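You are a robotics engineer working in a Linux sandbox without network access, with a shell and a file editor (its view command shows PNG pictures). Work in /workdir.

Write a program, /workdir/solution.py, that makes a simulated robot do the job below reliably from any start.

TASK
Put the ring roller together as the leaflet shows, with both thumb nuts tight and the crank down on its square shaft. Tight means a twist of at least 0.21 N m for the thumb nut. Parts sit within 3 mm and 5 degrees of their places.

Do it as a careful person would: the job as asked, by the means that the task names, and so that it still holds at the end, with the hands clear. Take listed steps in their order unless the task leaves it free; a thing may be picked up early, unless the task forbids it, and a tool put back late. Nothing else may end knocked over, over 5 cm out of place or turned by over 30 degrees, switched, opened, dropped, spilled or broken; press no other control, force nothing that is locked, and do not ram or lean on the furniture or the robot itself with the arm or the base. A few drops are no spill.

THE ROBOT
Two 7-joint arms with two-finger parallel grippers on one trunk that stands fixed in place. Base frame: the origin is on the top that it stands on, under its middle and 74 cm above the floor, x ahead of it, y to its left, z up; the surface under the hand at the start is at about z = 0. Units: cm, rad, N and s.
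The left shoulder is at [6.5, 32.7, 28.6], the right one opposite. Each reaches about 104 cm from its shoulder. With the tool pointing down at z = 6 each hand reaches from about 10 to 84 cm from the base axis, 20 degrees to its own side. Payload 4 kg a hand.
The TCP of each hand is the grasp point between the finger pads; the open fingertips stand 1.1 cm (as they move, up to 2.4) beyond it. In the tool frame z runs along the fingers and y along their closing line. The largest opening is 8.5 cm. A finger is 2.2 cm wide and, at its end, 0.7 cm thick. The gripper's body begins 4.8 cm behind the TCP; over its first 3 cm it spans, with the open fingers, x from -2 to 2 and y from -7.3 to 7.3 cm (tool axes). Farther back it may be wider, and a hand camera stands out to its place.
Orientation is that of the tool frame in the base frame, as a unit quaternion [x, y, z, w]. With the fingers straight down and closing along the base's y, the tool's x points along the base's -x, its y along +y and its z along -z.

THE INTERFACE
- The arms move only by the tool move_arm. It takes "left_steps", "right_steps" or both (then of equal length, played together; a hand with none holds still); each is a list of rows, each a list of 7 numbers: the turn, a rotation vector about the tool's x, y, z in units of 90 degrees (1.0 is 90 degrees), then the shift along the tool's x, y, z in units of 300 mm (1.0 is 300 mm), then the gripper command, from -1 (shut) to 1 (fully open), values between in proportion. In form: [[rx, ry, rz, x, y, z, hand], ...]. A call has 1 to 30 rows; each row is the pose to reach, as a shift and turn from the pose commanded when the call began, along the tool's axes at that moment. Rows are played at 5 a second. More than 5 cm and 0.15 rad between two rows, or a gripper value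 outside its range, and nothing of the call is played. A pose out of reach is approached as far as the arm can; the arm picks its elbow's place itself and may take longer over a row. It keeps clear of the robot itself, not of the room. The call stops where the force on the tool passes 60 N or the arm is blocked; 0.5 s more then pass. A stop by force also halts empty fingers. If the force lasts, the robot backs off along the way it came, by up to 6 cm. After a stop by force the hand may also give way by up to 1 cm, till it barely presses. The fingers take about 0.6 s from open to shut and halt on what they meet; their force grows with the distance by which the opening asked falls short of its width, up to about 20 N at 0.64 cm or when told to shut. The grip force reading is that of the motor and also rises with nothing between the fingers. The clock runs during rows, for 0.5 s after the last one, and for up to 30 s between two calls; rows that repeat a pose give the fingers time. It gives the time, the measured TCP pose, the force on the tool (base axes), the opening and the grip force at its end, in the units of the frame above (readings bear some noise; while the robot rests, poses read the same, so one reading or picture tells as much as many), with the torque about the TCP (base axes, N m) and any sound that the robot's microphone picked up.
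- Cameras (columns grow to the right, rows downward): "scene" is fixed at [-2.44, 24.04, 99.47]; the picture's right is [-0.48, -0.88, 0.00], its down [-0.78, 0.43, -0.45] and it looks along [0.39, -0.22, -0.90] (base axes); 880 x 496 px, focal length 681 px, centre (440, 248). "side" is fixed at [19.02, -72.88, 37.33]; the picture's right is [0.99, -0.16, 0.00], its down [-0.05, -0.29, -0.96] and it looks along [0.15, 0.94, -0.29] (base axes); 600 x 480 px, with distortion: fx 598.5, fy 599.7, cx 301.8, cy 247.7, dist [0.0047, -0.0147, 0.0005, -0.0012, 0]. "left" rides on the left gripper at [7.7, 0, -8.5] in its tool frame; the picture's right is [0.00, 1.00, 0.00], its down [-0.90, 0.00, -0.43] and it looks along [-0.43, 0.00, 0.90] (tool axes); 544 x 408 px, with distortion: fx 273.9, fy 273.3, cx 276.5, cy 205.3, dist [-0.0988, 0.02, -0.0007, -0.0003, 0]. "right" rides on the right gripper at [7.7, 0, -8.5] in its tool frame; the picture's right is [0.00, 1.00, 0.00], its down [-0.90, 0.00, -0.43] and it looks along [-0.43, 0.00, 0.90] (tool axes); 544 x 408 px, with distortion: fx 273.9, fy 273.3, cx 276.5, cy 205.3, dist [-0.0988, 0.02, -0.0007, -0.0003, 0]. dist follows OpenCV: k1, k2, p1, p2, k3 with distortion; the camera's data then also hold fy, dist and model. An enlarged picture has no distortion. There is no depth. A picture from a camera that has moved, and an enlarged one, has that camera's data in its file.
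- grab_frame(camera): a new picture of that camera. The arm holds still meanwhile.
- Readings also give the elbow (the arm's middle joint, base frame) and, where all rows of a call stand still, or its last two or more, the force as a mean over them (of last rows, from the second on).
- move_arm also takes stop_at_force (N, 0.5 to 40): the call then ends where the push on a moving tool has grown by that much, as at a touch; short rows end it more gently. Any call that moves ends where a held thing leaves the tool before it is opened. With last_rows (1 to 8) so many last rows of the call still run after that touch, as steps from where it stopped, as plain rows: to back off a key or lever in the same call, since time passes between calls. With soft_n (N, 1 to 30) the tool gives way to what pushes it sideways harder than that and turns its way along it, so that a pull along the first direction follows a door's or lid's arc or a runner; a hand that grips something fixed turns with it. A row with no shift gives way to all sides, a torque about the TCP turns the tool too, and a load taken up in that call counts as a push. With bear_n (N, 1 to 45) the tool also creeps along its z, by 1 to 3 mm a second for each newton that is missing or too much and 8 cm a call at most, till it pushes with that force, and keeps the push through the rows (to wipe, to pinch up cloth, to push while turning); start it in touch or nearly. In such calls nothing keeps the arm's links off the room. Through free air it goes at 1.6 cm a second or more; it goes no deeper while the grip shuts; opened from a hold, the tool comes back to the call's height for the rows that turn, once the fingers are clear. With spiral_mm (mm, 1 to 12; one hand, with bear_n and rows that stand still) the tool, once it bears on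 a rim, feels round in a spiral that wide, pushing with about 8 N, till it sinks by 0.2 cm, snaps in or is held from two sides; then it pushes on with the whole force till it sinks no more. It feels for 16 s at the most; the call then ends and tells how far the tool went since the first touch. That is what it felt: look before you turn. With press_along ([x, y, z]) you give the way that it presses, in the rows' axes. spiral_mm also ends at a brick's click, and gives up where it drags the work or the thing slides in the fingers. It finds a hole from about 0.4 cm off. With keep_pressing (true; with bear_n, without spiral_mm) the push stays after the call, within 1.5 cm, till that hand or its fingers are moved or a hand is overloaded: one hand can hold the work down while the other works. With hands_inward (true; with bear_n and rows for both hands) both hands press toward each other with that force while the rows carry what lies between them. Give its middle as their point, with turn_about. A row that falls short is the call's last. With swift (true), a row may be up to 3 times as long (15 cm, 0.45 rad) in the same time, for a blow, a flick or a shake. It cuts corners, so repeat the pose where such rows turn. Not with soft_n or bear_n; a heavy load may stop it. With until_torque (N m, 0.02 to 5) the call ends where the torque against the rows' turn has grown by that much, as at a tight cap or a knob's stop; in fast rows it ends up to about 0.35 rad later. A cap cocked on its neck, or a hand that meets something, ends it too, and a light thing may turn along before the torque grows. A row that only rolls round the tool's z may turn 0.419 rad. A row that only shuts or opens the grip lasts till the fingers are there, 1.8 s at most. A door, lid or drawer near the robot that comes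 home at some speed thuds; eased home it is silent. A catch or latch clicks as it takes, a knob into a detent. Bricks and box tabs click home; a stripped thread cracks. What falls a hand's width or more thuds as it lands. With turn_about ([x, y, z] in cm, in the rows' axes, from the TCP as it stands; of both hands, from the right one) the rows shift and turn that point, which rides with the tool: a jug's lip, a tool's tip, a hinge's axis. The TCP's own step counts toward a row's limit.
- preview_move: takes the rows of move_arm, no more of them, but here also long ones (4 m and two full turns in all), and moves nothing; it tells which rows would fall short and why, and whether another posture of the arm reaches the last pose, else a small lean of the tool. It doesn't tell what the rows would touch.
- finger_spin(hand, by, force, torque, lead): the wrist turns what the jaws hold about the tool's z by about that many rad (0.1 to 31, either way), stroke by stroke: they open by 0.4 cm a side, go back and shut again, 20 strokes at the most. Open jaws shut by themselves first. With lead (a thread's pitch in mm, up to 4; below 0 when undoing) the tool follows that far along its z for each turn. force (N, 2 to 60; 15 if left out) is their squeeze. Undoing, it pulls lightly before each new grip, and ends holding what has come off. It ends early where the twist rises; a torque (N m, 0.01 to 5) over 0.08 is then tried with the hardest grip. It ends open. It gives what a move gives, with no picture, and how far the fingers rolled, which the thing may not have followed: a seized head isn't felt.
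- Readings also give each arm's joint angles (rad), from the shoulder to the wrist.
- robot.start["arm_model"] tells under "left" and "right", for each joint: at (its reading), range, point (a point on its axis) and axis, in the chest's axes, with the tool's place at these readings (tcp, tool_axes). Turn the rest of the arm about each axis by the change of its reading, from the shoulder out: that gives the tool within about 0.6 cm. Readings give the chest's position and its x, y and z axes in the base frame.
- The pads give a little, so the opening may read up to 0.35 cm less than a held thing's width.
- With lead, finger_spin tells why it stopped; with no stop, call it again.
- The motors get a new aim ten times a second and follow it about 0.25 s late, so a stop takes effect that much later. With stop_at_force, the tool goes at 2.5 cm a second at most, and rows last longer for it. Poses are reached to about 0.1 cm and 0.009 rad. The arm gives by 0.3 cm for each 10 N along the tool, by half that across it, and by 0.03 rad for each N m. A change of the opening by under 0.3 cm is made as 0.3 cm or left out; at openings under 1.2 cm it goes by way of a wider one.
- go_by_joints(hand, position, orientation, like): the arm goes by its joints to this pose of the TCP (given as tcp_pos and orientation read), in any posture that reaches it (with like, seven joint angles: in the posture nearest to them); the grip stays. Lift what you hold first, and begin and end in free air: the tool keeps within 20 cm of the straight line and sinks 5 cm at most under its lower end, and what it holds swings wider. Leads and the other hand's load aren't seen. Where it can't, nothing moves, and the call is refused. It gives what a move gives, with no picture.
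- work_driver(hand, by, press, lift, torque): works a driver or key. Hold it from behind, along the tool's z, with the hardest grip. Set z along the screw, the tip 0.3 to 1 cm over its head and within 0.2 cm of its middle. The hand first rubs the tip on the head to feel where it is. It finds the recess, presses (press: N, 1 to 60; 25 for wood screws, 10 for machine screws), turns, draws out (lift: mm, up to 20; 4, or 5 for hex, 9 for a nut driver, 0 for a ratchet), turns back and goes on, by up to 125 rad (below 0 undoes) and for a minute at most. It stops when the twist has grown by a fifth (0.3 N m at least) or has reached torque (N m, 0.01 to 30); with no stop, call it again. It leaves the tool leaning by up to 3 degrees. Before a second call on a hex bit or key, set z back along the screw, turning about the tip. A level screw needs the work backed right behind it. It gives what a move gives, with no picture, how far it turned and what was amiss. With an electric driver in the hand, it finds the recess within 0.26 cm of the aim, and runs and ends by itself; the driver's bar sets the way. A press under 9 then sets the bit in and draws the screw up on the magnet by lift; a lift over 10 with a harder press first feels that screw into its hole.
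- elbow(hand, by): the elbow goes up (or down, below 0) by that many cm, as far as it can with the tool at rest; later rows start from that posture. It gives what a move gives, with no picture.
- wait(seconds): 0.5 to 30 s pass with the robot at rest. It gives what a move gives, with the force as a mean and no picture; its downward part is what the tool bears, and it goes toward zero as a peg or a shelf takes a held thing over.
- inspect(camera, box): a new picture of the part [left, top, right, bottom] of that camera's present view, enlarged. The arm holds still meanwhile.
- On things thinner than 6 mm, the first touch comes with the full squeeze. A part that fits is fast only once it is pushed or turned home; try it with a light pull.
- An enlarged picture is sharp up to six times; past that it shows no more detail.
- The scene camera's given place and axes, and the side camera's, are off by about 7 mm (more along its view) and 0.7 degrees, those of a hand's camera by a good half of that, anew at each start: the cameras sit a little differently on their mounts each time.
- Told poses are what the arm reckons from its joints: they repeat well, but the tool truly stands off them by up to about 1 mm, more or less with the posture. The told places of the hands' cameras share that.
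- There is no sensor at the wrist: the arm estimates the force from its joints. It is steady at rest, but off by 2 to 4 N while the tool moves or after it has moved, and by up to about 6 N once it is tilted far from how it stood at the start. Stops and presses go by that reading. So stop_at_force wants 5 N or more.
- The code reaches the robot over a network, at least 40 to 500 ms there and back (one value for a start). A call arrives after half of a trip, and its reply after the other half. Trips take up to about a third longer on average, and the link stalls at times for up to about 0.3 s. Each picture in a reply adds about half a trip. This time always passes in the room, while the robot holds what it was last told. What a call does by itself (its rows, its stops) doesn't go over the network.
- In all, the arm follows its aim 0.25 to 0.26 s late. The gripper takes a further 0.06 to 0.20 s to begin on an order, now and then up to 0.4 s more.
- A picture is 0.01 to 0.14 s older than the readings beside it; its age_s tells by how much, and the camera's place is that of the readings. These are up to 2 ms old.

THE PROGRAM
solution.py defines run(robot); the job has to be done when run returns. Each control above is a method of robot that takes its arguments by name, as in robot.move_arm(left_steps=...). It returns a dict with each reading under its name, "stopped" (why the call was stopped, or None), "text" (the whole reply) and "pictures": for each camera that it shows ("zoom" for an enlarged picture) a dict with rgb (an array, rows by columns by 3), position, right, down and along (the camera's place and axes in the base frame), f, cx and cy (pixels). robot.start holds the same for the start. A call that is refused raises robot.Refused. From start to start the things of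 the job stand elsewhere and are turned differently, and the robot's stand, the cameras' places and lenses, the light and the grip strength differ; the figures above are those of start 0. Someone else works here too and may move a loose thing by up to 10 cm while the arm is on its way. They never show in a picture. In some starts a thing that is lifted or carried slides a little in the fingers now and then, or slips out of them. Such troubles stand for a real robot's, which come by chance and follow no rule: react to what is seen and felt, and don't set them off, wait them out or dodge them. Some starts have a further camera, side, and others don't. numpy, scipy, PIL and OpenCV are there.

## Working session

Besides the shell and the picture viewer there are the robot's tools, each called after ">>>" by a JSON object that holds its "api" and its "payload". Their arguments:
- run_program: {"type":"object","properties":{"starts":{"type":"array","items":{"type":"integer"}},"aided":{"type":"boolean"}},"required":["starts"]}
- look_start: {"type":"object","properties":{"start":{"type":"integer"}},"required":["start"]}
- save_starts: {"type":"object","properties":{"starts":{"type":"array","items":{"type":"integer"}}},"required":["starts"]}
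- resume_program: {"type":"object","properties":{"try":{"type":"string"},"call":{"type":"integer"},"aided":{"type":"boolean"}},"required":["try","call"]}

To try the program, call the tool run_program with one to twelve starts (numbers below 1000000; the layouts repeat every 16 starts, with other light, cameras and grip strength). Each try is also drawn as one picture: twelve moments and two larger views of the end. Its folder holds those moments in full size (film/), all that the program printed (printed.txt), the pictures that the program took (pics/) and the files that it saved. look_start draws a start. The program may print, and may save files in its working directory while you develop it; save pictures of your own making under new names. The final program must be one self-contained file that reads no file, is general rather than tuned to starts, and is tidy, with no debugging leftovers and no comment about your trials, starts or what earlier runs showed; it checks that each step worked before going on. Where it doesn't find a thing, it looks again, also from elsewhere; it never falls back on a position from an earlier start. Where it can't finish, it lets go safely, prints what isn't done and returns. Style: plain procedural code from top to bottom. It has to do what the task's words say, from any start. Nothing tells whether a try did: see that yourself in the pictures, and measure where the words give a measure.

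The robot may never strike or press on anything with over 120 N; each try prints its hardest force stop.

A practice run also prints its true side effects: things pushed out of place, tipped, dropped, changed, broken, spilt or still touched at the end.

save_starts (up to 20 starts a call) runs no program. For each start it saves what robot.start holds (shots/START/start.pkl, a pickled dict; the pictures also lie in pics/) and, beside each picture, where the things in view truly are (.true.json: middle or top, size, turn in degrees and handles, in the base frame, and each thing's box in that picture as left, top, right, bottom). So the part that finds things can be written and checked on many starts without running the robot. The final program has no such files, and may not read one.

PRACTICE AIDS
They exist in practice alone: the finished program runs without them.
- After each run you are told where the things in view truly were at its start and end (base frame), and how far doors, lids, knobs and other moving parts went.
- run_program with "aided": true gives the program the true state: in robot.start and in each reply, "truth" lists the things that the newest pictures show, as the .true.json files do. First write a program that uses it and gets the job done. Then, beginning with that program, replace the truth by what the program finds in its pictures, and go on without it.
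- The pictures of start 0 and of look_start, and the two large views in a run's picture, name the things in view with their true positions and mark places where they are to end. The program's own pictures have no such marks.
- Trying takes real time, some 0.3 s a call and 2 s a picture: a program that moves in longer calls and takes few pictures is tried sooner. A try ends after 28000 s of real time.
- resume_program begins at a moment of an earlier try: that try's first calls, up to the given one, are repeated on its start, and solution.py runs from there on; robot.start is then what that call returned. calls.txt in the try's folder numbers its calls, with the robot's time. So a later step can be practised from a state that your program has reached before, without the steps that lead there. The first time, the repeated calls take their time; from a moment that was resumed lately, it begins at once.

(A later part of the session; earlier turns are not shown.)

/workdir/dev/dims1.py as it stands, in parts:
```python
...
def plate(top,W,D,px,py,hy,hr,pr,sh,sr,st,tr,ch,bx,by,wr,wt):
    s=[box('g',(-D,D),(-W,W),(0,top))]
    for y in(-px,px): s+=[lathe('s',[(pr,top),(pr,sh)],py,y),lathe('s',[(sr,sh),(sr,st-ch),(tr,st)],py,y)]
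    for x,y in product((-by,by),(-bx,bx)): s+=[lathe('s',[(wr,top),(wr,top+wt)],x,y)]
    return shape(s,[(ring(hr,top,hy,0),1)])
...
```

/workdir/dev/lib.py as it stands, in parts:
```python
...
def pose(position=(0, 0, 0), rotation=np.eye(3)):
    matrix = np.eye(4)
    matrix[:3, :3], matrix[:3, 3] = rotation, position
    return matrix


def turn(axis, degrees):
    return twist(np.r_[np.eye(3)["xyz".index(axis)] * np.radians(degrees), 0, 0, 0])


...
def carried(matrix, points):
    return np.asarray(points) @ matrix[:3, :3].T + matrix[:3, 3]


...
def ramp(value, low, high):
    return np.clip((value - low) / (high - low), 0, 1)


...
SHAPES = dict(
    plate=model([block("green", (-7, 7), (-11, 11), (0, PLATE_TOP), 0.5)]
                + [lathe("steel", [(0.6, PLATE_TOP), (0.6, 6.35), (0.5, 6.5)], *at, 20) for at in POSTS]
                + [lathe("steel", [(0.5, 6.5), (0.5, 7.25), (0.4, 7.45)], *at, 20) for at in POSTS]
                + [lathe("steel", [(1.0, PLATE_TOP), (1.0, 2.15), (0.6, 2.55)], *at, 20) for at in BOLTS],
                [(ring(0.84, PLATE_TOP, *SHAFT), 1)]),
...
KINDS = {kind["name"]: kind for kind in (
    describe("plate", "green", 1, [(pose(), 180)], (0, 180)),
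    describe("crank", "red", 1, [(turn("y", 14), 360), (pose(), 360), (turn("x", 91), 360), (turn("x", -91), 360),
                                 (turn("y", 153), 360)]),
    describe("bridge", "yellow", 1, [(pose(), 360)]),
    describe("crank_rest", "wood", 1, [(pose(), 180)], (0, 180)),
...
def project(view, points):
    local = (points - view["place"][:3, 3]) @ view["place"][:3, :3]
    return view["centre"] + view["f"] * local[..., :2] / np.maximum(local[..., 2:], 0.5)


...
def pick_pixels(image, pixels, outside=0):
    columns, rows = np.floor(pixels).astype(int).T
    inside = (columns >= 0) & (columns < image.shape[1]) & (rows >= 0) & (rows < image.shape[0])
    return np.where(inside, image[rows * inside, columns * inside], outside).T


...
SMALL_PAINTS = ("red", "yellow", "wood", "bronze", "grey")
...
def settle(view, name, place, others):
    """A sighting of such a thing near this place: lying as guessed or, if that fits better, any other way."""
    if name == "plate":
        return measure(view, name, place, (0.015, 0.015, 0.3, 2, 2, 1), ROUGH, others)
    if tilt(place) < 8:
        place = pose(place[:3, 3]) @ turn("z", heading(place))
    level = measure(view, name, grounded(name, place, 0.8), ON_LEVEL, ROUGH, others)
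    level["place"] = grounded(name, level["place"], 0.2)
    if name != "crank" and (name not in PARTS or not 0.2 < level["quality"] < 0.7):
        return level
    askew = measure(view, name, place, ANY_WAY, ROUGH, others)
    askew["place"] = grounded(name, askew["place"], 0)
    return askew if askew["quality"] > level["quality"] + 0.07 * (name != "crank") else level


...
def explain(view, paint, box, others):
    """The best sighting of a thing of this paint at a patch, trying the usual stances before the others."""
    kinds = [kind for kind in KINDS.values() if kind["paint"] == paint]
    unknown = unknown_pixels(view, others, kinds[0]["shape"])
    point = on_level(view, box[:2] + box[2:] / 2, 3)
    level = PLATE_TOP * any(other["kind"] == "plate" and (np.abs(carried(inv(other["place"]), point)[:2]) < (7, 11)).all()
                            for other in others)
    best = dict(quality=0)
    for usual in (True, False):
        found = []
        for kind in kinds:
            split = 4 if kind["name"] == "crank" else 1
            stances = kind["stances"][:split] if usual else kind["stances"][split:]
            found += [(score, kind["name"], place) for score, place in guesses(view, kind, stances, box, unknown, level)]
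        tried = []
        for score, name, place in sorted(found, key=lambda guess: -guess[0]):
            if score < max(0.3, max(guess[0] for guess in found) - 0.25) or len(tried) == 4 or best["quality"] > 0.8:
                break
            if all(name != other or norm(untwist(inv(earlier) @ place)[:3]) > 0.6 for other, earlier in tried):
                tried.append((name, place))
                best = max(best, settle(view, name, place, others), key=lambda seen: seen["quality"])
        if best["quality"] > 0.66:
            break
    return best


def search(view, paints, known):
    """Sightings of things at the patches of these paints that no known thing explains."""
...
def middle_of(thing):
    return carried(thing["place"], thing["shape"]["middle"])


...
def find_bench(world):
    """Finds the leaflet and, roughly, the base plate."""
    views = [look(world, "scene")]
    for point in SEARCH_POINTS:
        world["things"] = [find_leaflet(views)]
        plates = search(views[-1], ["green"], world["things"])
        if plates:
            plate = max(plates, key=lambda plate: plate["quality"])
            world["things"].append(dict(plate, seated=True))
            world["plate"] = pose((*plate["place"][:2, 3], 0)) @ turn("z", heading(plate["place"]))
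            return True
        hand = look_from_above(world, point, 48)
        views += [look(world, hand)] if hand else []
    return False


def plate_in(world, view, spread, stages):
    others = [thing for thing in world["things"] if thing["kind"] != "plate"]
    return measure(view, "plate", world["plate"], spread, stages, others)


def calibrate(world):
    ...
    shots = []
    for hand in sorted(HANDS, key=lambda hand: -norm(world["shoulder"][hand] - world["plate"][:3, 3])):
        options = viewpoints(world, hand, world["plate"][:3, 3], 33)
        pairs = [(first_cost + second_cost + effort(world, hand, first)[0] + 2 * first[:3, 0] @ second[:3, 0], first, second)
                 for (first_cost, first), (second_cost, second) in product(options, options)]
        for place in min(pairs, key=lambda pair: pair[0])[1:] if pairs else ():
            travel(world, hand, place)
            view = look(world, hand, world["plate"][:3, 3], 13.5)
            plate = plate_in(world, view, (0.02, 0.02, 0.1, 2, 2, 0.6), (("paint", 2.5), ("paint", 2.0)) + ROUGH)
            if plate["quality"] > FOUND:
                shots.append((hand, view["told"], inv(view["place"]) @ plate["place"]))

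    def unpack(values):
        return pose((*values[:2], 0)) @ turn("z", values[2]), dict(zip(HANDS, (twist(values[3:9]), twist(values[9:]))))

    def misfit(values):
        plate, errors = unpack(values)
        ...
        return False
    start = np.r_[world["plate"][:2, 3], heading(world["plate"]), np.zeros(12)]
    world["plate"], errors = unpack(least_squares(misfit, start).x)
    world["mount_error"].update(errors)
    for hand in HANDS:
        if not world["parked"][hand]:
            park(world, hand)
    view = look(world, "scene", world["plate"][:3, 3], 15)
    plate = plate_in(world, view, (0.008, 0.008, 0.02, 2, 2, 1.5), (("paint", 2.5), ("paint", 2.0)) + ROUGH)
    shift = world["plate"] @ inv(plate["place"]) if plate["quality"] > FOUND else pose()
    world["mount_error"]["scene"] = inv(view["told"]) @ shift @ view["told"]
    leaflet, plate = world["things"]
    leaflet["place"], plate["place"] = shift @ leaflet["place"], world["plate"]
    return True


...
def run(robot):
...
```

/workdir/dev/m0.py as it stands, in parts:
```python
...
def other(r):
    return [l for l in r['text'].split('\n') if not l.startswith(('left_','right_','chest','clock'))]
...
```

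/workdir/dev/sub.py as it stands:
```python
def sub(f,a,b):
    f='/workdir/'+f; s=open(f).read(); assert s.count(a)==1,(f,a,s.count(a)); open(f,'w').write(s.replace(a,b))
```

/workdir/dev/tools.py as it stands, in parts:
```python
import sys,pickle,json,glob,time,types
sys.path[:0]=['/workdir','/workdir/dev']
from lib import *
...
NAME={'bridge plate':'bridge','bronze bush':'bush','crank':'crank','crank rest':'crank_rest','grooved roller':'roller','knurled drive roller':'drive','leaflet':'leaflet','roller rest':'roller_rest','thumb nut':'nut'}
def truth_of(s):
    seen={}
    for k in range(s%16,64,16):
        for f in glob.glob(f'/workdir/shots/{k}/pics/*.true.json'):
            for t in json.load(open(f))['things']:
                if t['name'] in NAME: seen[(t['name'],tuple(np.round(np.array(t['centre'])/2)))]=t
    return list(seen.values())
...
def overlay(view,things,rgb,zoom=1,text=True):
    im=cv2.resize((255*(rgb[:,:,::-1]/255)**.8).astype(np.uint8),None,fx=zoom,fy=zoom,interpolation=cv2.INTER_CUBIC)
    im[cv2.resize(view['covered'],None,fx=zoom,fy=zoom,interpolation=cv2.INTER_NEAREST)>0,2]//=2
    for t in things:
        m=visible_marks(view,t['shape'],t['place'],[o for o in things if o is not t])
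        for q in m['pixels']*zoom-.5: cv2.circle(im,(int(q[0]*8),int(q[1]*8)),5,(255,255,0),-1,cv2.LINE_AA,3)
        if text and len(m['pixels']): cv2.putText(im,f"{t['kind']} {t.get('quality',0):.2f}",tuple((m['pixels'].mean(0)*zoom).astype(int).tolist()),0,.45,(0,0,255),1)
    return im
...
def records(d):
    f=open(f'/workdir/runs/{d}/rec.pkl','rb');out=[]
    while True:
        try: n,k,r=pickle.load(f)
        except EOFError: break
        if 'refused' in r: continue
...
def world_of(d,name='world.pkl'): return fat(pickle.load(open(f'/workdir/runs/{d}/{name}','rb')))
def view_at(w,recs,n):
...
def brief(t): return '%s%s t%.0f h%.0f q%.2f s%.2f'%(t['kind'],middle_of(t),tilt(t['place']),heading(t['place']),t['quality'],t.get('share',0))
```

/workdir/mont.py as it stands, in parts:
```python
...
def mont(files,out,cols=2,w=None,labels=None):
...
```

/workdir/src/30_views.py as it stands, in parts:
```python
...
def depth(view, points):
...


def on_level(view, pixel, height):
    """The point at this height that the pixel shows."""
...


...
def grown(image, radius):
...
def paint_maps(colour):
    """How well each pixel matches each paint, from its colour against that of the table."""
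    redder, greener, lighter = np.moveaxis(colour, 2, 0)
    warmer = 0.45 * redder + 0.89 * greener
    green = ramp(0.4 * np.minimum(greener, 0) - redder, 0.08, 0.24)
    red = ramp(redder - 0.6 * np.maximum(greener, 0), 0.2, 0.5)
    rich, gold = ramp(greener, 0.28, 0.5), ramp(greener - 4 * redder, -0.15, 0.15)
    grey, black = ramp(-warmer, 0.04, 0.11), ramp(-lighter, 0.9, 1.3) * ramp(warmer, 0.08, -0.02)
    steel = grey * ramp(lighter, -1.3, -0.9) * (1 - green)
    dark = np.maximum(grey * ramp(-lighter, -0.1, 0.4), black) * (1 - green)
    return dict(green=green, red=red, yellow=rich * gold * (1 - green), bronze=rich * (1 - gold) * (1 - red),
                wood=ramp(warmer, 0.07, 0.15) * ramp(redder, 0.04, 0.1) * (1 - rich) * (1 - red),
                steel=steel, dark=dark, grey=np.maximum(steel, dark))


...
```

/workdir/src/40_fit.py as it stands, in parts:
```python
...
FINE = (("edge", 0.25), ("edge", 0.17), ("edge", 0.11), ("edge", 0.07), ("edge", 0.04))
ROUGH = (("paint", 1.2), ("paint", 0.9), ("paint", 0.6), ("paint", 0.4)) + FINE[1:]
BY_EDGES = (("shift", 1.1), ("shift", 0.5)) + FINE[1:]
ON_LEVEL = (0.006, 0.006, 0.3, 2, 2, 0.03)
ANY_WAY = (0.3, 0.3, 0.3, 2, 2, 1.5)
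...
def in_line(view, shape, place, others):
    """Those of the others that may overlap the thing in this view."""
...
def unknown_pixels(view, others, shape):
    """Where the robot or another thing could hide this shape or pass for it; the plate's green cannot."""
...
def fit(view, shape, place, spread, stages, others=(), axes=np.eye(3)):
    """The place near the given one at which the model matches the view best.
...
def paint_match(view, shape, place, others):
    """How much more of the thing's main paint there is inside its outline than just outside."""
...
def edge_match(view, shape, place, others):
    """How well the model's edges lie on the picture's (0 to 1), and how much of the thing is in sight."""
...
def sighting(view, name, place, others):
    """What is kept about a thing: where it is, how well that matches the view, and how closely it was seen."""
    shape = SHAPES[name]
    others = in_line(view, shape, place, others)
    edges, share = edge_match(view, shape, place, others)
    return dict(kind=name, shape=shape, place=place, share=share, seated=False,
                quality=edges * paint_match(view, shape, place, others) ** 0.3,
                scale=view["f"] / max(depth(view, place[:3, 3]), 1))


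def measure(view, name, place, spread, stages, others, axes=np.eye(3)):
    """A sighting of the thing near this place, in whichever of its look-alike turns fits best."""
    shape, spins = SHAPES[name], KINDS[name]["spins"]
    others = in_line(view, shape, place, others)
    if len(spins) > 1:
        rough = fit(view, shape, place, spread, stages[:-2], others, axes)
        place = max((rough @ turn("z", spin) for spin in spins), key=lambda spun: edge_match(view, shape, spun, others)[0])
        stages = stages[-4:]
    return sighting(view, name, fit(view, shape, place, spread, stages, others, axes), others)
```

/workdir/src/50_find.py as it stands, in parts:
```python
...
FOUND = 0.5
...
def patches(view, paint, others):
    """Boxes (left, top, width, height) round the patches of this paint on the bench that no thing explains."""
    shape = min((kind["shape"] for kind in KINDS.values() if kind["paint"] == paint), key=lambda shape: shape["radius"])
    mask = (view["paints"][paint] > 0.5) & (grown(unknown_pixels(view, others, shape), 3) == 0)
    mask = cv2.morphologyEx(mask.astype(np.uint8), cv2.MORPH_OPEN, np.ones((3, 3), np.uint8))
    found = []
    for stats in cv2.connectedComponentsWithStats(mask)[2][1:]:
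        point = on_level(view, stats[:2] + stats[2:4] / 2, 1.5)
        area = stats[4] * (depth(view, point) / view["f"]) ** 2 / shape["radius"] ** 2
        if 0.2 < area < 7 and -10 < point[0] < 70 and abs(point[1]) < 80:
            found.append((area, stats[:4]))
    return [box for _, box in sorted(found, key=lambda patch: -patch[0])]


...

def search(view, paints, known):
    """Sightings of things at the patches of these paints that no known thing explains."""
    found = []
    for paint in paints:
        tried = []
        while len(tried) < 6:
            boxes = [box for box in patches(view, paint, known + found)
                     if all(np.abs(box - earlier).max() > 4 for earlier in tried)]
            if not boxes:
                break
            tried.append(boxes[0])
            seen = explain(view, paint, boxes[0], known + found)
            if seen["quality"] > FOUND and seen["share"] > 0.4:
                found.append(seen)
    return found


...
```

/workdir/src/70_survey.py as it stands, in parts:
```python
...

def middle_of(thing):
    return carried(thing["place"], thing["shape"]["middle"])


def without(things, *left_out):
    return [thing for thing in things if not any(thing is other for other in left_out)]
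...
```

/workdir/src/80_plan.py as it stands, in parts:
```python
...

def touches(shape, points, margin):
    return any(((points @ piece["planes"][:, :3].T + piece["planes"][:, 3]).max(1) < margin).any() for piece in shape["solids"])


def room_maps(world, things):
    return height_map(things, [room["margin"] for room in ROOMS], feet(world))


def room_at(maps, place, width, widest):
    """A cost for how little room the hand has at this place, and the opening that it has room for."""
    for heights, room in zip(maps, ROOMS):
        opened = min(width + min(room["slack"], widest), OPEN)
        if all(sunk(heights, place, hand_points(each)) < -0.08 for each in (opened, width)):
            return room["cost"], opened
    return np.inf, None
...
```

>>> {"api": "resume_program", "payload": {"try": "009_start8", "call": 220, "aided": true}}

```text
start 8: the program ran to its end; ended at 585 s after 49 calls; force stops 0; side effects: none; picture: runs/010_start8/film.png
truly, at the start (base frame, cm): bronze bush middle [34.1, 28.8, 1.8], turned 80.0 degrees; grooved roller middle [17.8, 12.7, 1.5], turned 74.0 degrees; bronze bush middle [31.2, 39.0, 1.8], turned -43.0 degrees; grooved roller middle [48.3, 46.6, 1.5], turned -175.0 degrees; knurled drive roller middle [47.2, -33.6, 4.5], turned -25.0 degrees; bridge plate middle [28.5, -14.4, 0.5], turned -105.0 degrees; crank middle [38.7, -6.3, 2.9], turned -133.0 degrees; thumb nut middle [40.3, 19.4, 0.8], turned -25.0 degrees; thumb nut middle [17.0, 36.3, 0.8], turned -106.0 degrees; rolled steel ring middle [63.9, 52.9, 2.4], turned -79.0 degrees; rolled steel ring middle [64.0, 53.0, 0.8], turned -90.0 degrees; leaflet middle [60.2, 1.0, 13.3], turned -99.0 degrees; crank rest middle [40.5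, -17.5, 1.8], turned -90.0 degrees
truly, at the end (base frame, cm): bronze bush middle [28.2, 10.5, 3.8], turned 83.0 degrees; grooved roller middle [28.1, 1.4, 3.8], turned 55.0 degrees; bronze bush middle [28.2, 1.5, 3.8], turned -61.0 degrees; grooved roller middle [28.3, 10.6, 3.8], turned 152.0 degrees; knurled drive roller middle [34.6, 6.0, 5.0], turned -1.0 degrees; bridge plate middle [31.5, 6.1, 6.0], turned -90.0 degrees; crank middle [38.7, -6.3, 2.9], turned -133.0 degrees; thumb nut middle [40.3, 19.4, 0.8], turned -25.0 degrees; thumb nut middle [28.2, 10.5, 7.2], turned -26.0 degrees; leaflet middle [60.2, 1.0, 13.3], turned -99.0 degrees; crank rest middle [40.5, -17.5, 1.8], turned -90.0 degrees; roller rest middle [27.5, -29.0, 1.1], turned -90.0 degrees
rn t 389.5 real 178 [28.17, 10.47, 9.46] w 2.96 F [2.1, -3.3, 0.9] M [0.35, -0.38, -0.09] q7 -2.491 None {}
open t 391.0 real 185 [28.16, 10.48, 9.47] w 3.87 F [-0.9, -1.1, 1.1] M [0.26, -0.28, -0.1] q7 -2.496 None {}
back t 394.3 real 196 [28.16, 10.52, 9.51] w 3.87 F [-0.2, -1.6, -0.5] M [0.35, -0.18, -0.11] q7 -0.15 None {}
    [([28.2, 10.5, 7.5], 0, -57.0)]
shut t 395.6 real 203 [28.18, 10.5, 9.47] w 3.0 F [2.1, -0.7, -1.1] M [0.31, -0.19, -0.16] q7 -0.157 None {}
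turn t 398.9 real 222 [28.17, 10.47, 9.37] w 3.0 F [2.4, -2.9, -1.3] M [0.13, -0.1, -0.09] q7 -2.489 None {}
open t 399.9 real 225 [28.05, 10.54, 9.4] w 3.93 F [-0.3, -1.5, -1.0] M [0.3, -0.12, -0.11] q7 -2.496 None {}
back t 403.3 real 237 [28.15, 10.54, 9.41] w 3.93 F [0.9, -1.7, -0.1] M [0.24, 0.04, -0.12] q7 -0.155 None {}
    [([28.2, 10.5, 7.4], 0, 67.0)]
spin 0.30 t 446.5 real 476 [28.14, 10.46, 9.3] w 4.6 F [1.6, 1.1, -0.2] M [0.04, 0.19, -0.08] q7 -0.379 the twist at the wrist rose to the torque asked for {'fingers rolled': 8.011, 'strokes': 5}
    ['fingers rolled: 8.011', 'strokes: 5', 'stopped: the twist at the wrist rose to the torque asked for']
    [([28.2, 10.5, 7.2], 0, -21.0)]
spin 0.30 t 468.2 real 628 [28.28, 10.47, 9.25] w 4.49 F [-1.9, -1.7, 0.0] M [0.27, -0.36, 0.01] q7 -1.236 the twist at the wrist rose to the torque asked for {'fingers rolled': 0.995, 'strokes': 4}
    ['fingers rolled: 0.995', 'strokes: 4', 'stopped: the twist at the wrist rose to the torque asked for']
    [([28.2, 10.5, 7.2], 0, -22.0)]
spin 0.22 t 479.9 real 703 [28.28, 10.48, 9.23] w 4.49 F [0.4, -1.3, 1.3] M [0.18, -0.04, -0.11] q7 -1.229 the twist at the wrist rose to the torque asked for {'fingers rolled': 0.0, 'strokes': 2}
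    ['fingers rolled: 0.0', 'strokes: 2', 'stopped: the twist at the wrist rose to the torque asked for']
    [([28.2, 10.5, 7.2], 0, -22.0)]
spin 0.40 t 517.3 real 927 [28.28, 10.5, 9.23] w 4.52 F [1.5, -1.7, 1.3] M [0.4, 0.13, -0.05] q7 -0.848 the twist at the wrist rose to the torque asked for {'fingers rolled': 2.496, 'strokes': 5}
    ['fingers rolled: 2.496', 'strokes: 5', 'stopped: the twist at the wrist rose to the torque asked for']
    [([28.2, 10.5, 7.2], 0, -23.0)]
spin 0.60 t 584.9 real 1368 [28.23, 10.48, 9.25] w 4.56 F [1.0, -1.6, 1.9] M [0.43, -0.02, 0.0] q7 -3.058 None {'fingers rolled': 15.359, 'strokes': 6}
    ['chest axes: [[1.0, 0.0, 0.0], [0.0, 1.0, 0.0], [0.0, 0.0, 1.0]]', 'fingers rolled: 15.359', 'strokes: 6']
    [([28.2, 10.5, 7.2], 0, -26.0)]
```

```bash
cd /workdir && head -45 runs/010_start8/printed.txt | cut -c1-170; ls runs/010_start8
```

```text
start t 333.9 real 0 [28.08, 10.46, 10.01] w 3.04 F [0.9, -3.9, -1.2] M [0.65, 0.03, 0.0] q7 -0.857 None {}
    [([28.2, 10.5, 8.2], 0, -89.0)]
open t 335.0 real 3 [28.07, 10.47, 10.13] w 3.96 F [-0.6, -2.2, -0.9] M [0.61, -0.13, -0.07] q7 -0.857 None {}
    [([28.2, 10.5, 8.1], 0, -88.0)]
back t 336.6 real 7 [28.12, 10.56, 10.09] w 3.96 F [0.3, -0.7, 1.7] M [0.17, -0.11, -0.08] q7 -0.159 None {}
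shut t 337.6 real 9 [28.12, 10.56, 10.07] w 3.0 F [-0.2, -1.0, 1.5] M [0.26, -0.25, -0.09] q7 -0.159 None {}
turn t 341.0 real 23 [28.15, 10.44, 9.97] w 3.0 F [0.4, -2.7, 2.3] M [-0.32, -0.22, -0.01] q7 -2.499 None {}
open t 342.8 real 28 [28.13, 10.47, 9.98] w 3.93 F [-0.4, 1.5, 1.9] M [-0.16, -0.04, -0.02] q7 -2.503 None {}
back t 346.2 real 35 [28.21, 10.52, 10.0] w 3.93 F [-1.2, -0.3, 0.6] M [0.14, -0.18, -0.06] q7 -0.154 None {}
    [([28.2, 10.5, 8.0], 0, 35.0)]
shut t 347.3 real 39 [28.19, 10.52, 10.0] w 3.0 F [-0.5, -0.2, 0.3] M [0.18, -0.31, -0.06] q7 -0.152 None {}
turn t 350.6 real 50 [28.17, 10.48, 9.87] w 3.0 F [1.5, -5.9, 0.6] M [0.24, -0.13, -0.03] q7 -2.496 None {}
open t 352.0 real 53 [28.16, 10.51, 9.88] w 3.93 F [1.1, -0.3, 0.5] M [0.21, 0.05, -0.04] q7 -2.494 None {}
back t 355.5 real 61 [28.11, 10.51, 9.87] w 3.93 F [0.7, -0.5, 0.9] M [0.1, 0.04, -0.08] q7 -0.161 None {}
    [([28.2, 10.5, 7.9], 0, 160.0)]
shut t 356.8 real 65 [28.19, 10.55, 9.91] w 3.04 F [2.0, 0.7, 0.1] M [0.0, -0.08, -0.1] q7 -0.161 None {}
turn t 360.3 real 76 [28.16, 10.47, 9.78] w 3.04 F [4.4, -4.5, -0.1] M [-0.05, 0.18, 0.02] q7 -2.499 None {}
open t 361.7 real 80 [28.14, 10.5, 9.79] w 3.96 F [-0.2, 0.1, -1.1] M [0.05, -0.18, 0.01] q7 -2.498 None {}
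back t 365.2 real 89 [28.13, 10.54, 9.81] w 3.96 F [1.4, -0.2, 0.5] M [0.13, 0.12, 0.02] q7 -0.159 None {}
    [([28.2, 10.5, 7.8], 0, -75.0)]
shut t 366.5 real 94 [28.16, 10.54, 9.79] w 3.04 F [3.4, 0.7, 1.0] M [0.13, 0.07, 0.0] q7 -0.161 None {}
turn t 369.8 real 106 [28.17, 10.46, 9.69] w 3.04 F [3.6, -7.0, -1.6] M [0.15, 0.0, 0.03] q7 -2.496 None {}
open t 371.4 real 110 [28.15, 10.48, 9.69] w 3.93 F [0.8, -0.7, -0.2] M [0.16, 0.07, -0.06] q7 -2.494 None {}
back t 374.9 real 118 [28.18, 10.49, 9.65] w 3.93 F [0.8, -1.5, 0.6] M [0.21, 0.01, -0.11] q7 -0.159 None {}
    [([28.2, 10.5, 7.7], 0, 50.0)]
shut t 376.0 real 121 [28.18, 10.51, 9.65] w 3.0 F [1.8, -1.0, 1.2] M [0.21, 0.0, -0.11] q7 -0.159 None {}
turn t 379.4 real 136 [28.22, 10.51, 9.54] w 2.96 F [4.9, -2.6, 0.7] M [0.03, -0.08, -0.04] q7 -2.492 None {}
open t 380.7 real 142 [28.19, 10.53, 9.55] w 3.87 F [1.3, -0.5, -0.2] M [0.21, 0.02, -0.02] q7 -2.491 None {}
back t 384.8 real 152 [28.03, 10.48, 9.51] w 3.87 F [1.4, -0.2, 0.1] M [0.01, 0.08, 0.02] q7 -0.154 None {}
    [([28.2, 10.5, 7.6], 0, 178.0)]
shut t 386.1 real 158 [28.18, 10.51, 9.53] w 2.96 F [4.6, 0.3, 0.1] M [0.07, 0.02, 0.02] q7 -0.155 None {}
turn t 389.5 real 178 [28.17, 10.47, 9.46] w 2.96 F [2.1, -3.3, 0.9] M [0.35, -0.38, -0.09] q7 -2.491 None {}
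open t 391.0 real 185 [28.16, 10.48, 9.47] w 3.87 F [-0.9, -1.1, 1.1] M [0.26, -0.28, -0.1] q7 -2.496 None {}
back t 394.3 real 196 [28.16, 10.52, 9.51] w 3.87 F [-0.2, -1.6, -0.5] M [0.35, -0.18, -0.11] q7 -0.15 None {}
    [([28.2, 10.5, 7.5], 0, -57.0)]
shut t 395.6 real 203 [28.18, 10.5, 9.47] w 3.0 F [2.1, -0.7, -1.1] M [0.31, -0.19, -0.16] q7 -0.157 None {}
turn t 398.9 real 222 [28.17, 10.47, 9.37] w 3.0 F [2.4, -2.9, -1.3] M [0.13, -0.1, -0.09] q7 -2.489 None {}
open t 399.9 real 225 [28.05, 10.54, 9.4] w 3.93 F [-0.3, -1.5, -1.0] M [0.3, -0.12, -0.11] q7 -2.496 None {}
back t 403.3 real 237 [28.15, 10.54, 9.41] w 3.93 F [0.9, -1.7, -0.1] M [0.24, 0.04, -0.12] q7 -0.155 None {}
    [([28.2, 10.5, 7.4], 0, 67.0)]
spin 0.30 t 446.5 real 476 [28.14, 10.46, 9.3] w 4.6 F [1.6, 1.1, -0.2] M [0.04, 0.19, -0.08] q7 -0.379 the twist at the wrist rose to the torque asked for {'fingers roll
    ['fingers rolled: 8.011', 'strokes: 5', 'stopped: the twist at the wrist rose to the torque asked for']
    [([28.2, 10.5, 7.2], 0, -21.0)]
spin 0.30 t 468.2 real 628 [28.28, 10.47, 9.25] w 4.49 F [-1.9, -1.7, 0.0] M [0.27, -0.36, 0.01] q7 -1.236 the twist at the wrist rose to the torque asked for {'fingers r
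    ['fingers rolled: 0.995', 'strokes: 4', 'stopped: the twist at the wrist rose to the torque asked for']
calls.txt
film
film.png
pics
printed.txt
solution.py
```

```bash
cd /workdir
python - <<'E'
import sys; sys.path.insert(0,'/workdir/dev')
from sub import sub
sub('src/40_fit.py','quality=edges * paint_match(view, shape, place, others) ** 0.3,','quality=edges * (0.25 + 0.75 * paint_match(view, shape, place, others)) ** 0.3,')
sub('src/40_fit.py','''def measure(view, name, place, spread, stages, others, axes=np.eye(3)):
    """A sighting of the thing near this place, in whichever of its look-alike turns fits best."""
    shape, spins = SHAPES[name], KINDS[name]["spins"]
    others = in_line(view, shape, place, others)
    if len(spins) > 1:
        rough = fit(view, shape, place, spread, stages[:-2], others, axes)
        place = max((rough @ turn("z", spin) for spin in spins), key=lambda spun: edge_match(view, shape, spun, others)[0])
        stages = stages[-4:]
    return sighting(view, name, fit(view, shape, place, spread, stages, others, axes), others)
''','''def measure(view, name, place, spread, others, ways=(BY_PAINT, BY_EDGES)):
    """The best sighting of the thing near this place, over its look-alike turns and these ways of fitting."""
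    shape, spins = SHAPES[name], KINDS[name]["spins"]
    others = in_line(view, shape, place, others)
    sightings = []
    for stages in ways:
        near = fit(view, shape, place, spread, stages, others)
        near = max((near @ turn("z", spin) for spin in spins), key=lambda spun: edge_match(view, shape, spun, others)[0])
        sightings.append(sighting(view, name, fit(view, shape, near, spread, FINE[1:], others), others))
        if sightings[-1]["quality"] > 0.75:
            break
    return best_of(sightings)


def best_of(sightings):
    return max(sightings, key=lambda seen: seen["quality"])
''')
sub('src/40_fit.py','''ROUGH = (("paint", 1.2), ("paint", 0.9), ("paint", 0.6), ("paint", 0.4)) + FINE[1:]
BY_EDGES = (("shift", 1.1), ("shift", 0.5)) + FINE[1:]
''','''BY_PAINT = (("paint", 1.2), ("paint", 0.9), ("paint", 0.6), ("paint", 0.4), ("edge", 0.17))
BY_EDGES = (("shift", 1.1), ("shift", 0.5), ("edge", 0.17))
FROM_AFAR = (("paint", 2.5), ("paint", 2.0)) + BY_PAINT
''')
sub('src/50_find.py','measure(view, name, place, (0.015, 0.015, 0.3, 2, 2, 1), ROUGH, others)','measure(view, name, place, (0.015, 0.015, 0.3, 2, 2, 1), others)')
sub('src/50_find.py','ON_LEVEL, ROUGH, others)','ON_LEVEL, others)')
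sub('src/50_find.py','ANY_WAY, ROUGH, others)','ANY_WAY, others)')
sub('src/50_find.py','best = max(best, settle(view, name, place, others), key=lambda seen: seen["quality"])','best = best_of([best, settle(view, name, place, others)])')
sub('src/70_survey.py','plate = max(plates, key=lambda plate: plate["quality"])','plate = best_of(plates)')
sub('src/70_survey.py','''def plate_in(world, view, spread, stages):
    others = [thing for thing in world["things"] if thing["kind"] != "plate"]
    return measure(view, "plate", world["plate"], spread, stages, others)''','''def plate_in(world, view, spread):
    others = [thing for thing in world["things"] if thing["kind"] != "plate"]
    return measure(view, "plate", world["plate"], spread, others, (FROM_AFAR, BY_EDGES))''')
sub('src/70_survey.py','(0.02, 0.02, 0.1, 2, 2, 0.6), (("paint", 2.5), ("paint", 2.0)) + ROUGH)','(0.02, 0.02, 0.1, 2, 2, 0.6))')
sub('src/70_survey.py','(0.008, 0.008, 0.02, 2, 2, 1.5), (("paint", 2.5), ("paint", 2.0)) + ROUGH)','(0.008, 0.008, 0.02, 2, 2, 1.5))')
E
dev/build.sh lib; cat > dev/t_search.py <<'E'
"""search() from scratch in every recorded zoom picture, against the truth.  t_search.py run.. """
from tools import *
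import lib,multiprocessing as mp
def one(d):
    R=records(d);w=world_of(d);out=[];hit=[];cpu=0;n_=0
    old=d<'010'
    for c in w['mount_error']: w['mount_error'][c]=w['mount_error'][c]@pose((0,.09,-.18)) if old else w['mount_error'][c]
    fixed=[t for t in w['things'] if t['kind'] in('plate','leaflet')];last=None;seenbox=set()
    for i,(n,k,r) in enumerate(R):
        if n!='inspect' or i<23 or k['box'][2]-k['box'][0]>400: continue
        v,rgb=view_at(w,R,i);rd=w['reading']
        if k['camera']!='scene' and (rd[k['camera']+'_grasp_force']>5 or norm(np.array(rd[k['camera']+'_tcp_pos'][:2])-w['plate'][:2,3])<8 and rd[k['camera']+'_tcp_pos'][2]<20): continue
        key=(k['camera'],tuple(np.round(v['place'][:3,3]/2)),tuple(np.round(np.array(k['box'])/8)))
        if key in seenbox: continue
        seenbox.add(key)
        tr=[t for t in r.get('truth',[]) if t['name'] in NAME and t['name']!='leaflet']
        t0=time.process_time();f=search(v,SMALL_PAINTS,fixed);cpu+=time.process_time()-t0;n_+=1
        tol=2.2 if d<'009' and k['camera']=='scene' else 1.0
        for x in f:
            near=[t for t in tr if NAME[t['name']]==x['kind'] and norm(middle_of(x)-t['centre'])<tol+(x['kind']=='crank')]
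            if not near: out.append('%s #%d %s FALSE %s'%(d,i,k['camera'],brief(x)))
            else: hit.append((x['kind'],x['quality']))
        for t in tr:
            name=NAME[t['name']];c=np.array(t['centre'])
            if c[2]>3.5 and name!='drive' or norm(c[:2]-w['plate'][:2,3])<7: continue
            p=project(v,c+np.array(list(product((-1,1),repeat=3)))*np.array([max(t['size'][:2]),max(t['size'][:2]),t['size'][2]])*.4)
            if (pick_pixels(v['covered'],p,1)==0).all() and not any(x['kind']==name and norm(middle_of(x)-c)<tol+1 for x in f): out.append('%s #%d %s MISS %s %s'%(d,i,k['camera'],name,c))
    return out,hit,cpu,n_
if __name__=='__main__':
    res=mp.Pool(2).map(one,sys.argv[1:] or ['009_start8','009_start2','008_start1','008_start12','008_start5','008_start14'],1)
    for r in res: print('\n'.join(r[0]))
    hit=sum((r[1] for r in res),[])
    for k in KINDS:
        q=[b for a,b in hit if a==k]
        if q: print(k,len(q),np.percentile(q,(0,10,50)))
    print('cpu per view %.2f'%(sum(r[2] for r in res)/sum(r[3] for r in res)))
E
time python dev/t_search.py
```

```text
009_start8 #23 scene FALSE crank_rest[ 40.42 -17.53   1.8 ] t0 h-90 q0.72 s0.96
009_start8 #24 scene FALSE roller_rest[ 27.45 -29.09   1.11] t0 h90 q0.76 s0.92
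009_start8 #24 scene FALSE crank_rest[ 40.43 -17.52   1.81] t0 h-90 q0.77 s0.60
009_start8 #25 scene FALSE roller[53.61 15.38  2.69] t99 h-24 q0.53 s0.55
009_start8 #30 scene FALSE crank_rest[ 40.41 -17.52   1.81] t0 h-90 q0.76 s0.61
009_start2 #24 scene FALSE crank_rest[ 40.61 -27.6    1.8 ] t0 h90 q0.68 s0.45
009_start2 #24 scene MISS drive [ 19.8 -35.9   4.5]
009_start2 #25 scene FALSE crank_rest[ 40.62 -27.46   1.82] t0 h-90 q0.75 s0.86
009_start2 #29 scene MISS drive [ 19.8 -35.9   4.5]
009_start2 #30 scene MISS drive [ 19.8 -35.9   4.5]
009_start2 #38 left MISS roller_rest [ 27.5 -39.    1.1]
009_start2 #153 scene FALSE crank_rest[ 40.62 -27.45   1.81] t0 h-90 q0.74 s1.00
008_start1 #37 left MISS roller_rest [ 27.5 -39.    1.1]
008_start1 #47 left MISS roller [44.8 -0.6  1.5]
008_start1 #49 left MISS roller [44.8 -0.6  1.5]

008_start5 #24 scene FALSE roller_rest[ 27.77 -19.25   1.1 ] t0 h0 q0.76 s0.57
008_start5 #25 scene FALSE crank_rest[40.84 -7.69  1.83] t0 h-90 q0.77 s1.00
008_start5 #25 scene FALSE roller_rest[ 28.11 -19.24   1.1 ] t0 h0 q0.62 s0.46
008_start5 #47 left MISS nut [27.9 51.3  0.8]
008_start5 #76 right FALSE roller[52.52  6.4   2.5 ] t90 h-172 q0.56 s0.75
008_start5 #81 left MISS roller [30.1 33.7  1.5]
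008_start14 #23 scene FALSE crank_rest[ 9.59 -2.17  1.81] t0 h90 q0.72 s1.00
008_start14 #24 scene FALSE roller_rest[22.68  9.32  1.11] t0 h-0 q0.82 s1.00
crank 12 [0.66 0.67 0.76]
bridge 15 [0.65 0.65 0.76]
roller_rest 10 [0.55 0.6  0.73]
bush 51 [0.53 0.73 0.84]
nut 38 [0.65 0.72 0.78]
drive 9 [0.6  0.66 0.7 ]
roller 42 [0.62 0.67 0.76]
cpu per view 0.86
real	1m27.635s
user	2m20.145s
sys	0m0.549s
```

```bash
cd /workdir && cat > dev/t_s1.py <<'E'
from tools import *
ims=[];lab=[]
for a in sys.argv[1:]:
    d,i=a.split(':');i=int(i)
    R=records(d);w=world_of(d)
    for c in w['mount_error']: w['mount_error'][c]=w['mount_error'][c]@pose((0,.09,-.18)) if d<'010' else w['mount_error'][c]
    fixed=[t for t in w['things'] if t['kind'] in('plate','leaflet')]
    v,rgb=view_at(w,R,i);st=lib.settle
    def tr(*a):
        r=st(*a);print('   ',brief(r));return r
    lib.settle=tr;print(a);th=search(v,SMALL_PAINTS,fixed);lib.settle=st
    ims+=[cv2.resize(overlay(v,th+fixed,rgb),(700,440)),cv2.resize(cv2.cvtColor((255*v['paints']['grey']).astype(np.uint8),cv2.COLOR_GRAY2BGR),(700,440))]
mont(ims,'/workdir/v/a.png',2,None,[str(i) for i in range(len(ims))])
E
python dev/t_s1.py 009_start8:25 008_start5:76 009_start2:29
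```

```text
009_start8:25
    nut[40.06 19.45  0.75] t0 h-1 q0.78 s1.00
    bush[40.36 19.68  1.75] t0 h-1 q0.31 s1.00
    bush[33.86 28.86  1.75] t0 h1 q0.86 s1.00
    roller[53.16  4.14  1.5 ] t0 h-1 q0.39 s0.46
    drive[54.08  9.38  4.45] t0 h5 q0.15 s0.64
    roller[52.53  4.07  2.49] t90 h73 q0.31 s0.55
    roller[53.61 15.38  2.69] t99 h-24 q0.53 s0.55
    roller[53.65 15.18  2.49] t90 h-8 q0.46 s0.56
    roller[54.14 16.25  2.67] t94 h-78 q0.37 s0.40
    roller[53.16  4.12  1.5 ] t0 h-3 q0.38 s0.47
    drive[54.75  4.7   4.45] t0 h1 q0.20 s0.41
    roller[52.52  3.99  2.49] t90 h83 q0.37 s0.53
    roller[52.83 10.6   2.49] t90 h-20 q0.24 s0.93
    roller[52.   11.44  2.49] t90 h3 q0.25 s0.92
    roller[53.94 11.19  2.49] t90 h123 q0.18 s0.66
008_start5:76
    crank[35.73 23.22  3.74] t3 h147 q0.81 s0.54
    roller[53.4  6.4  1.5] t0 h-4 q0.38 s0.38
    drive[55.85  5.65  4.45] t0 h-1 q0.25 s0.30
    roller[52.52  6.4   2.5 ] t90 h-172 q0.56 s0.75
    roller[53.59  5.47  2.49] t90 h-90 q0.43 s0.46
    roller[52.36  6.71  2.49] t90 h2 q0.42 s0.87
    drive[52.08  3.11  3.54] t52 h127 q0.35 s0.36
    roller[53.13 11.88  1.5 ] t0 h0 q0.33 s0.43
    drive[51.15 10.98  4.45] t0 h2 q0.16 s0.90
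    roller[51.34 12.76  2.49] t90 h-4 q0.30 s0.98
    roller[53.14 10.57  2.49] t90 h-71 q0.37 s0.51
    roller[51.89 12.44  2.49] t90 h3 q0.28 s0.91
    roller[52.54 11.2   2.49] t90 h-159 q0.25 s0.67
009_start2:29
    bridge[ 29.3  -22.73   0.5 ] t0 h-17 q0.65 s0.98
    roller_rest[ 27.62 -39.03   1.11] t0 h0 q0.73 s0.74
    roller_rest[ 27.81 -39.03   1.11] t0 h90 q0.53 s0.74
    roller_rest[ 27.77 -38.89   1.1 ] t0 h4 q0.30 s0.74
    crank_rest[ 27.92 -42.94   1.81] t0 h-90 q0.27 s0.48
    roller[  2.22 -38.04   1.5 ] t0 h0 q0.00 s0.00
    drive[  2.56 -36.76   4.45] t0 h0 q0.00 s0.00
    roller[  2.34 -37.61   2.49] t90 h0 q0.00 s0.00
    roller[  2.17 -37.46   2.49] t90 h160 q0.00 s0.00
    drive[  2.46 -37.14   3.57] t46 h100 q0.00 s0.00
    drive[  2.34 -37.61   2.49] t90 h100 q0.00 s0.00
    drive[ 32.78 -38.37   4.45] t0 h24 q0.18 s0.59
    roller[ 33.53 -39.85   1.5 ] t0 h-2 q0.25 s0.60
    drive[ 34.81 -40.73   2.5 ] t90 h-111 q0.22 s0.30
    drive[ 35.11 -39.46   3.57] t46 h-130 q0.30 s0.31
    drive[ 32.47 -39.46   2.49] t90 h-62 q0.16 s0.47
    roller[ 33.51 -38.89   2.49] t90 h-98 q0.30 s0.56
    drive[ 22.11 -34.48   2.5 ] t90 h89 q0.27 s1.00
```

View /workdir/v/a.png

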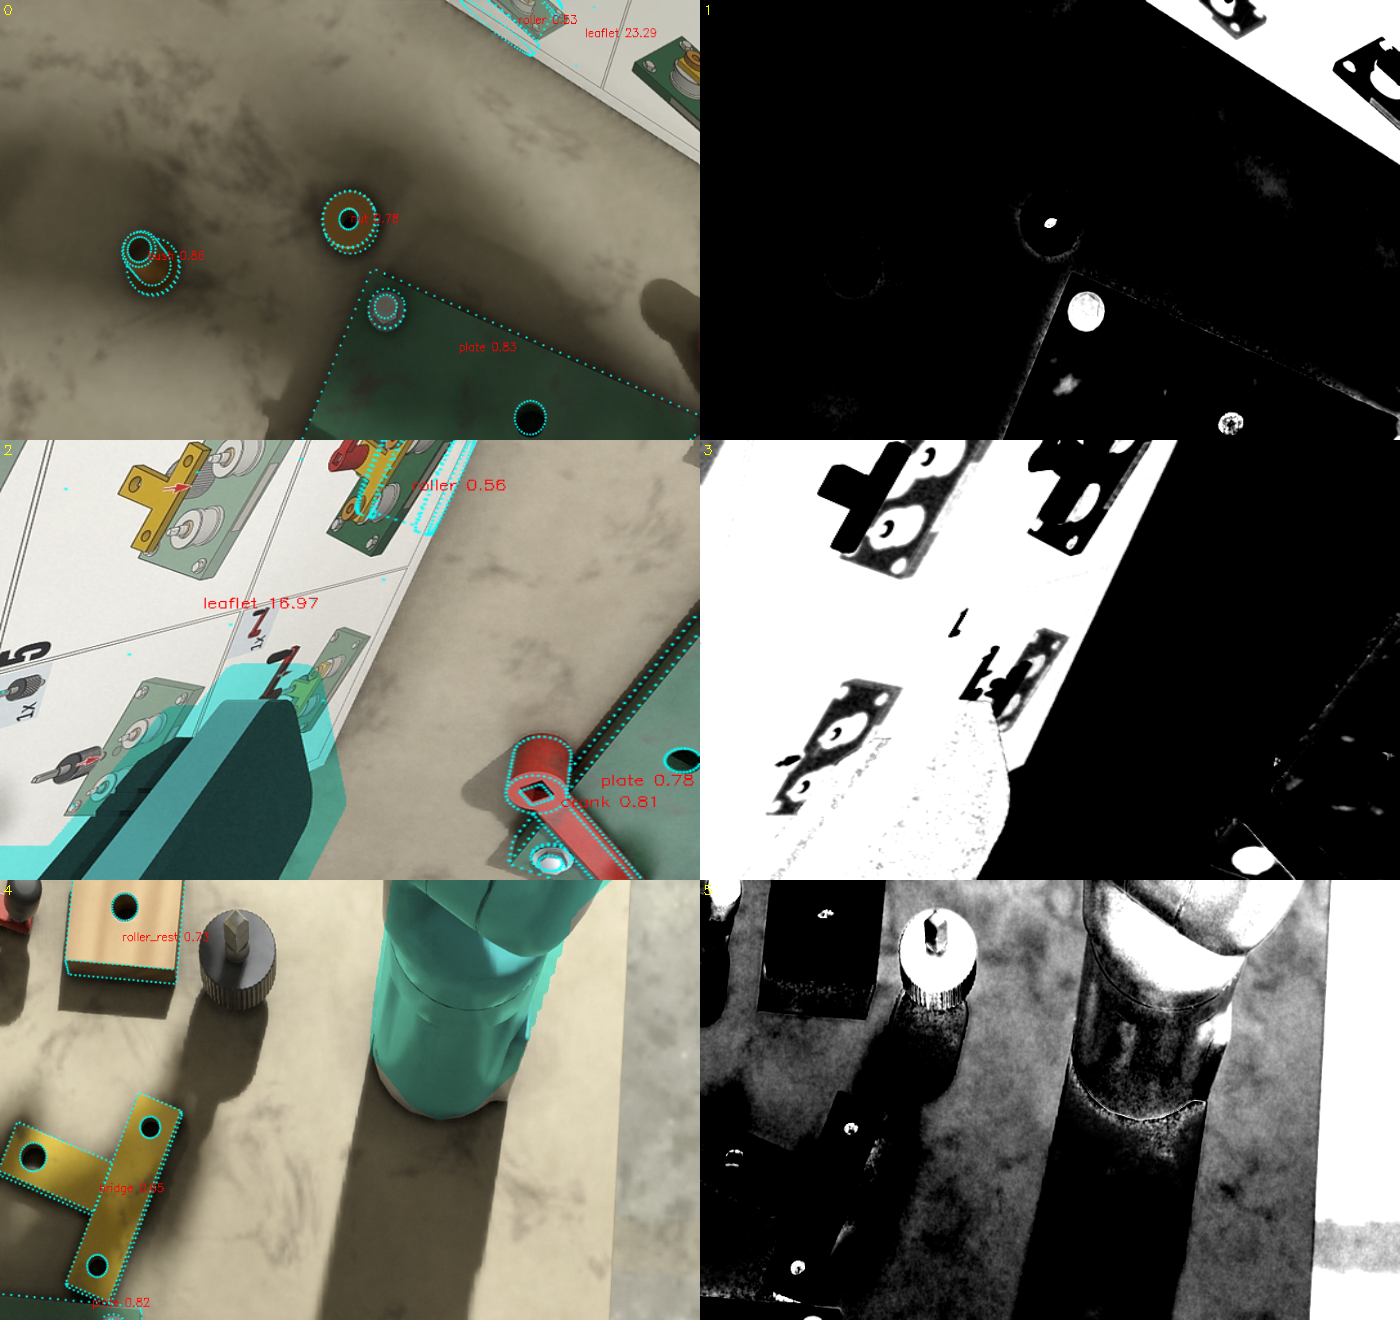

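```bash
cd /workdir && python - <<'E'
import sys; sys.path.insert(0,'/workdir/dev')
from sub import sub
sub('src/30_views.py','''    grey, black = ramp(-warmer, 0.04, 0.11), ramp(-lighter, 0.9, 1.3) * ramp(warmer, 0.08, -0.02)
''','''    sheen = min(np.median(np.r_[0, warmer[(np.abs(warmer) < 0.12) & (lighter > -0.5)][::7]]), 0)
    grey, black = ramp(sheen - warmer, 0.04, 0.11), ramp(-lighter, 0.9, 1.3) * ramp(warmer, 0.08, -0.02)
''')
sub('src/50_find.py','''    mask = (view["paints"][paint] > 0.5) & (grown(unknown_pixels(view, others, shape), 3) == 0)
    mask = cv2.morphologyEx(mask.astype(np.uint8), cv2.MORPH_OPEN, np.ones((3, 3), np.uint8))
    found = []
    for stats in cv2.connectedComponentsWithStats(mask)[2][1:]:
        point = on_level(view, stats[:2] + stats[2:4] / 2, 1.5)
        area = stats[4] * (depth(view, point) / view["f"]) ** 2 / shape["radius"] ** 2
        if 0.2 < area < 7 and -10 < point[0] < 70 and abs(point[1]) < 80:
            found.append((area, stats[:4]))
    return [box for _, box in sorted(found, key=lambda patch: -patch[0])]
''','''    free = grown(unknown_pixels(view, others, shape), view["f"] / 200) == 0
    found = []
    for least in (0.95, 0.5):
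        mask = cv2.morphologyEx(np.uint8(free & (view["paints"][paint] > least)), cv2.MORPH_OPEN, np.ones((3, 3), np.uint8))
        for stats in cv2.connectedComponentsWithStats(mask)[2][1:]:
            centre = stats[:2] + stats[2:4] / 2
            point = on_level(view, centre, 1.5)
            area = stats[4] * (depth(view, point) / view["f"]) ** 2 / shape["radius"] ** 2
            new = all(norm(box[:2] + box[2:] / 2 - centre) > 0.25 * box[2:].max() for _, box in found)
            if new and 0.2 < area < 7 and -10 < point[0] < 70 and abs(point[1]) < 80:
                found.append((area * least, stats[:4]))
    return [box for _, box in sorted(found, key=lambda patch: -patch[0])]
''')
sub('src/50_find.py','''            if seen["quality"] > FOUND and seen["share"] > 0.4:
''','''            if seen["quality"] > FOUND and seen["share"] > 0.4 and not any(printed_on(other, seen) for other in known):
''')
sub('src/50_find.py','''def search(view, paints, known):''','''def printed_on(other, seen):
    """Whether what was seen is only a picture on the leaflet."""
    return other["kind"] == "leaflet" and touches(other["shape"], carried(inv(other["place"]), [middle_of(seen)]), 0.5)


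def search(view, paints, known):''')
sub('src/70_survey.py','''def middle_of(thing):
    return carried(thing["place"], thing["shape"]["middle"])


''','')
sub('src/80_plan.py','''def touches(shape, points, margin):
    return any(((points @ piece["planes"][:, :3].T + piece["planes"][:, 3]).max(1) < margin).any() for piece in shape["solids"])


''','')
s=open('/workdir/src/20_shapes.py').read()
s=s.rstrip('\n')+'''


def touches(shape, points, margin):
    """Whether any of these points, given in the shape's frame, lies in it or within the margin of it."""
    return any(((points @ piece["planes"][:, :3].T + piece["planes"][:, 3]).max(1) < margin).any()
               for piece in shape["solids"])


def middle_of(thing):
    return carried(thing["place"], thing["shape"]["middle"])


'''
open('/workdir/src/20_shapes.py','w').write(s)
sub('dev/t_search.py',"tr=[t for t in r.get('truth',[]) if t['name'] in NAME and t['name']!='leaflet']","tr=[t for t in r.get('truth',[]) if t['name'] in NAME and t['name']!='leaflet' and 'rest' not in t['name']]+RESTS")
sub('dev/t_search.py',"    old=d<'010'","    old=d<'010';RESTS=[t for t in truth_of(int(d.split('start')[1])) if 'rest' in t['name']]")
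E
dev/build.sh lib; time python dev/t_search.py
```

```text
009_start8 #25 scene FALSE roller[53.61 15.39  2.69] t99 h-20 q0.53 s0.54
009_start2 #28 scene MISS roller [6.2 9.1 1.5]
009_start2 #38 left MISS roller_rest [ 27.5 -39.    1.1]
009_start2 #48 left FALSE roller[44.73 26.51  2.39] t26 h-5 q0.76 s0.65
009_start2 #173 right MISS roller [6.2 9.1 1.5]
008_start1 #24 scene MISS crank_rest [ 35.7 -26.2   1.8]
008_start1 #37 left MISS roller_rest [ 27.5 -39.    1.1]
008_start1 #47 left MISS roller [44.8 -0.6  1.5]
008_start1 #49 left MISS roller [44.8 -0.6  1.5]
008_start12 #25 scene MISS crank_rest [ 35.5 -22.5   1.8]
008_start5 #47 left MISS nut [27.9 51.3  0.8]

crank 12 [0.65 0.66 0.76]
bridge 15 [0.65 0.65 0.76]
crank_rest 8 [0.68 0.71 0.75]
roller_rest 13 [0.55 0.61 0.73]
bush 51 [0.53 0.73 0.84]
nut 38 [0.65 0.72 0.78]
drive 12 [0.6  0.61 0.68]
roller 41 [0.64 0.66 0.73]
cpu per view 0.90
real	1m36.433s
user	2m25.926s
sys	0m0.531s
```

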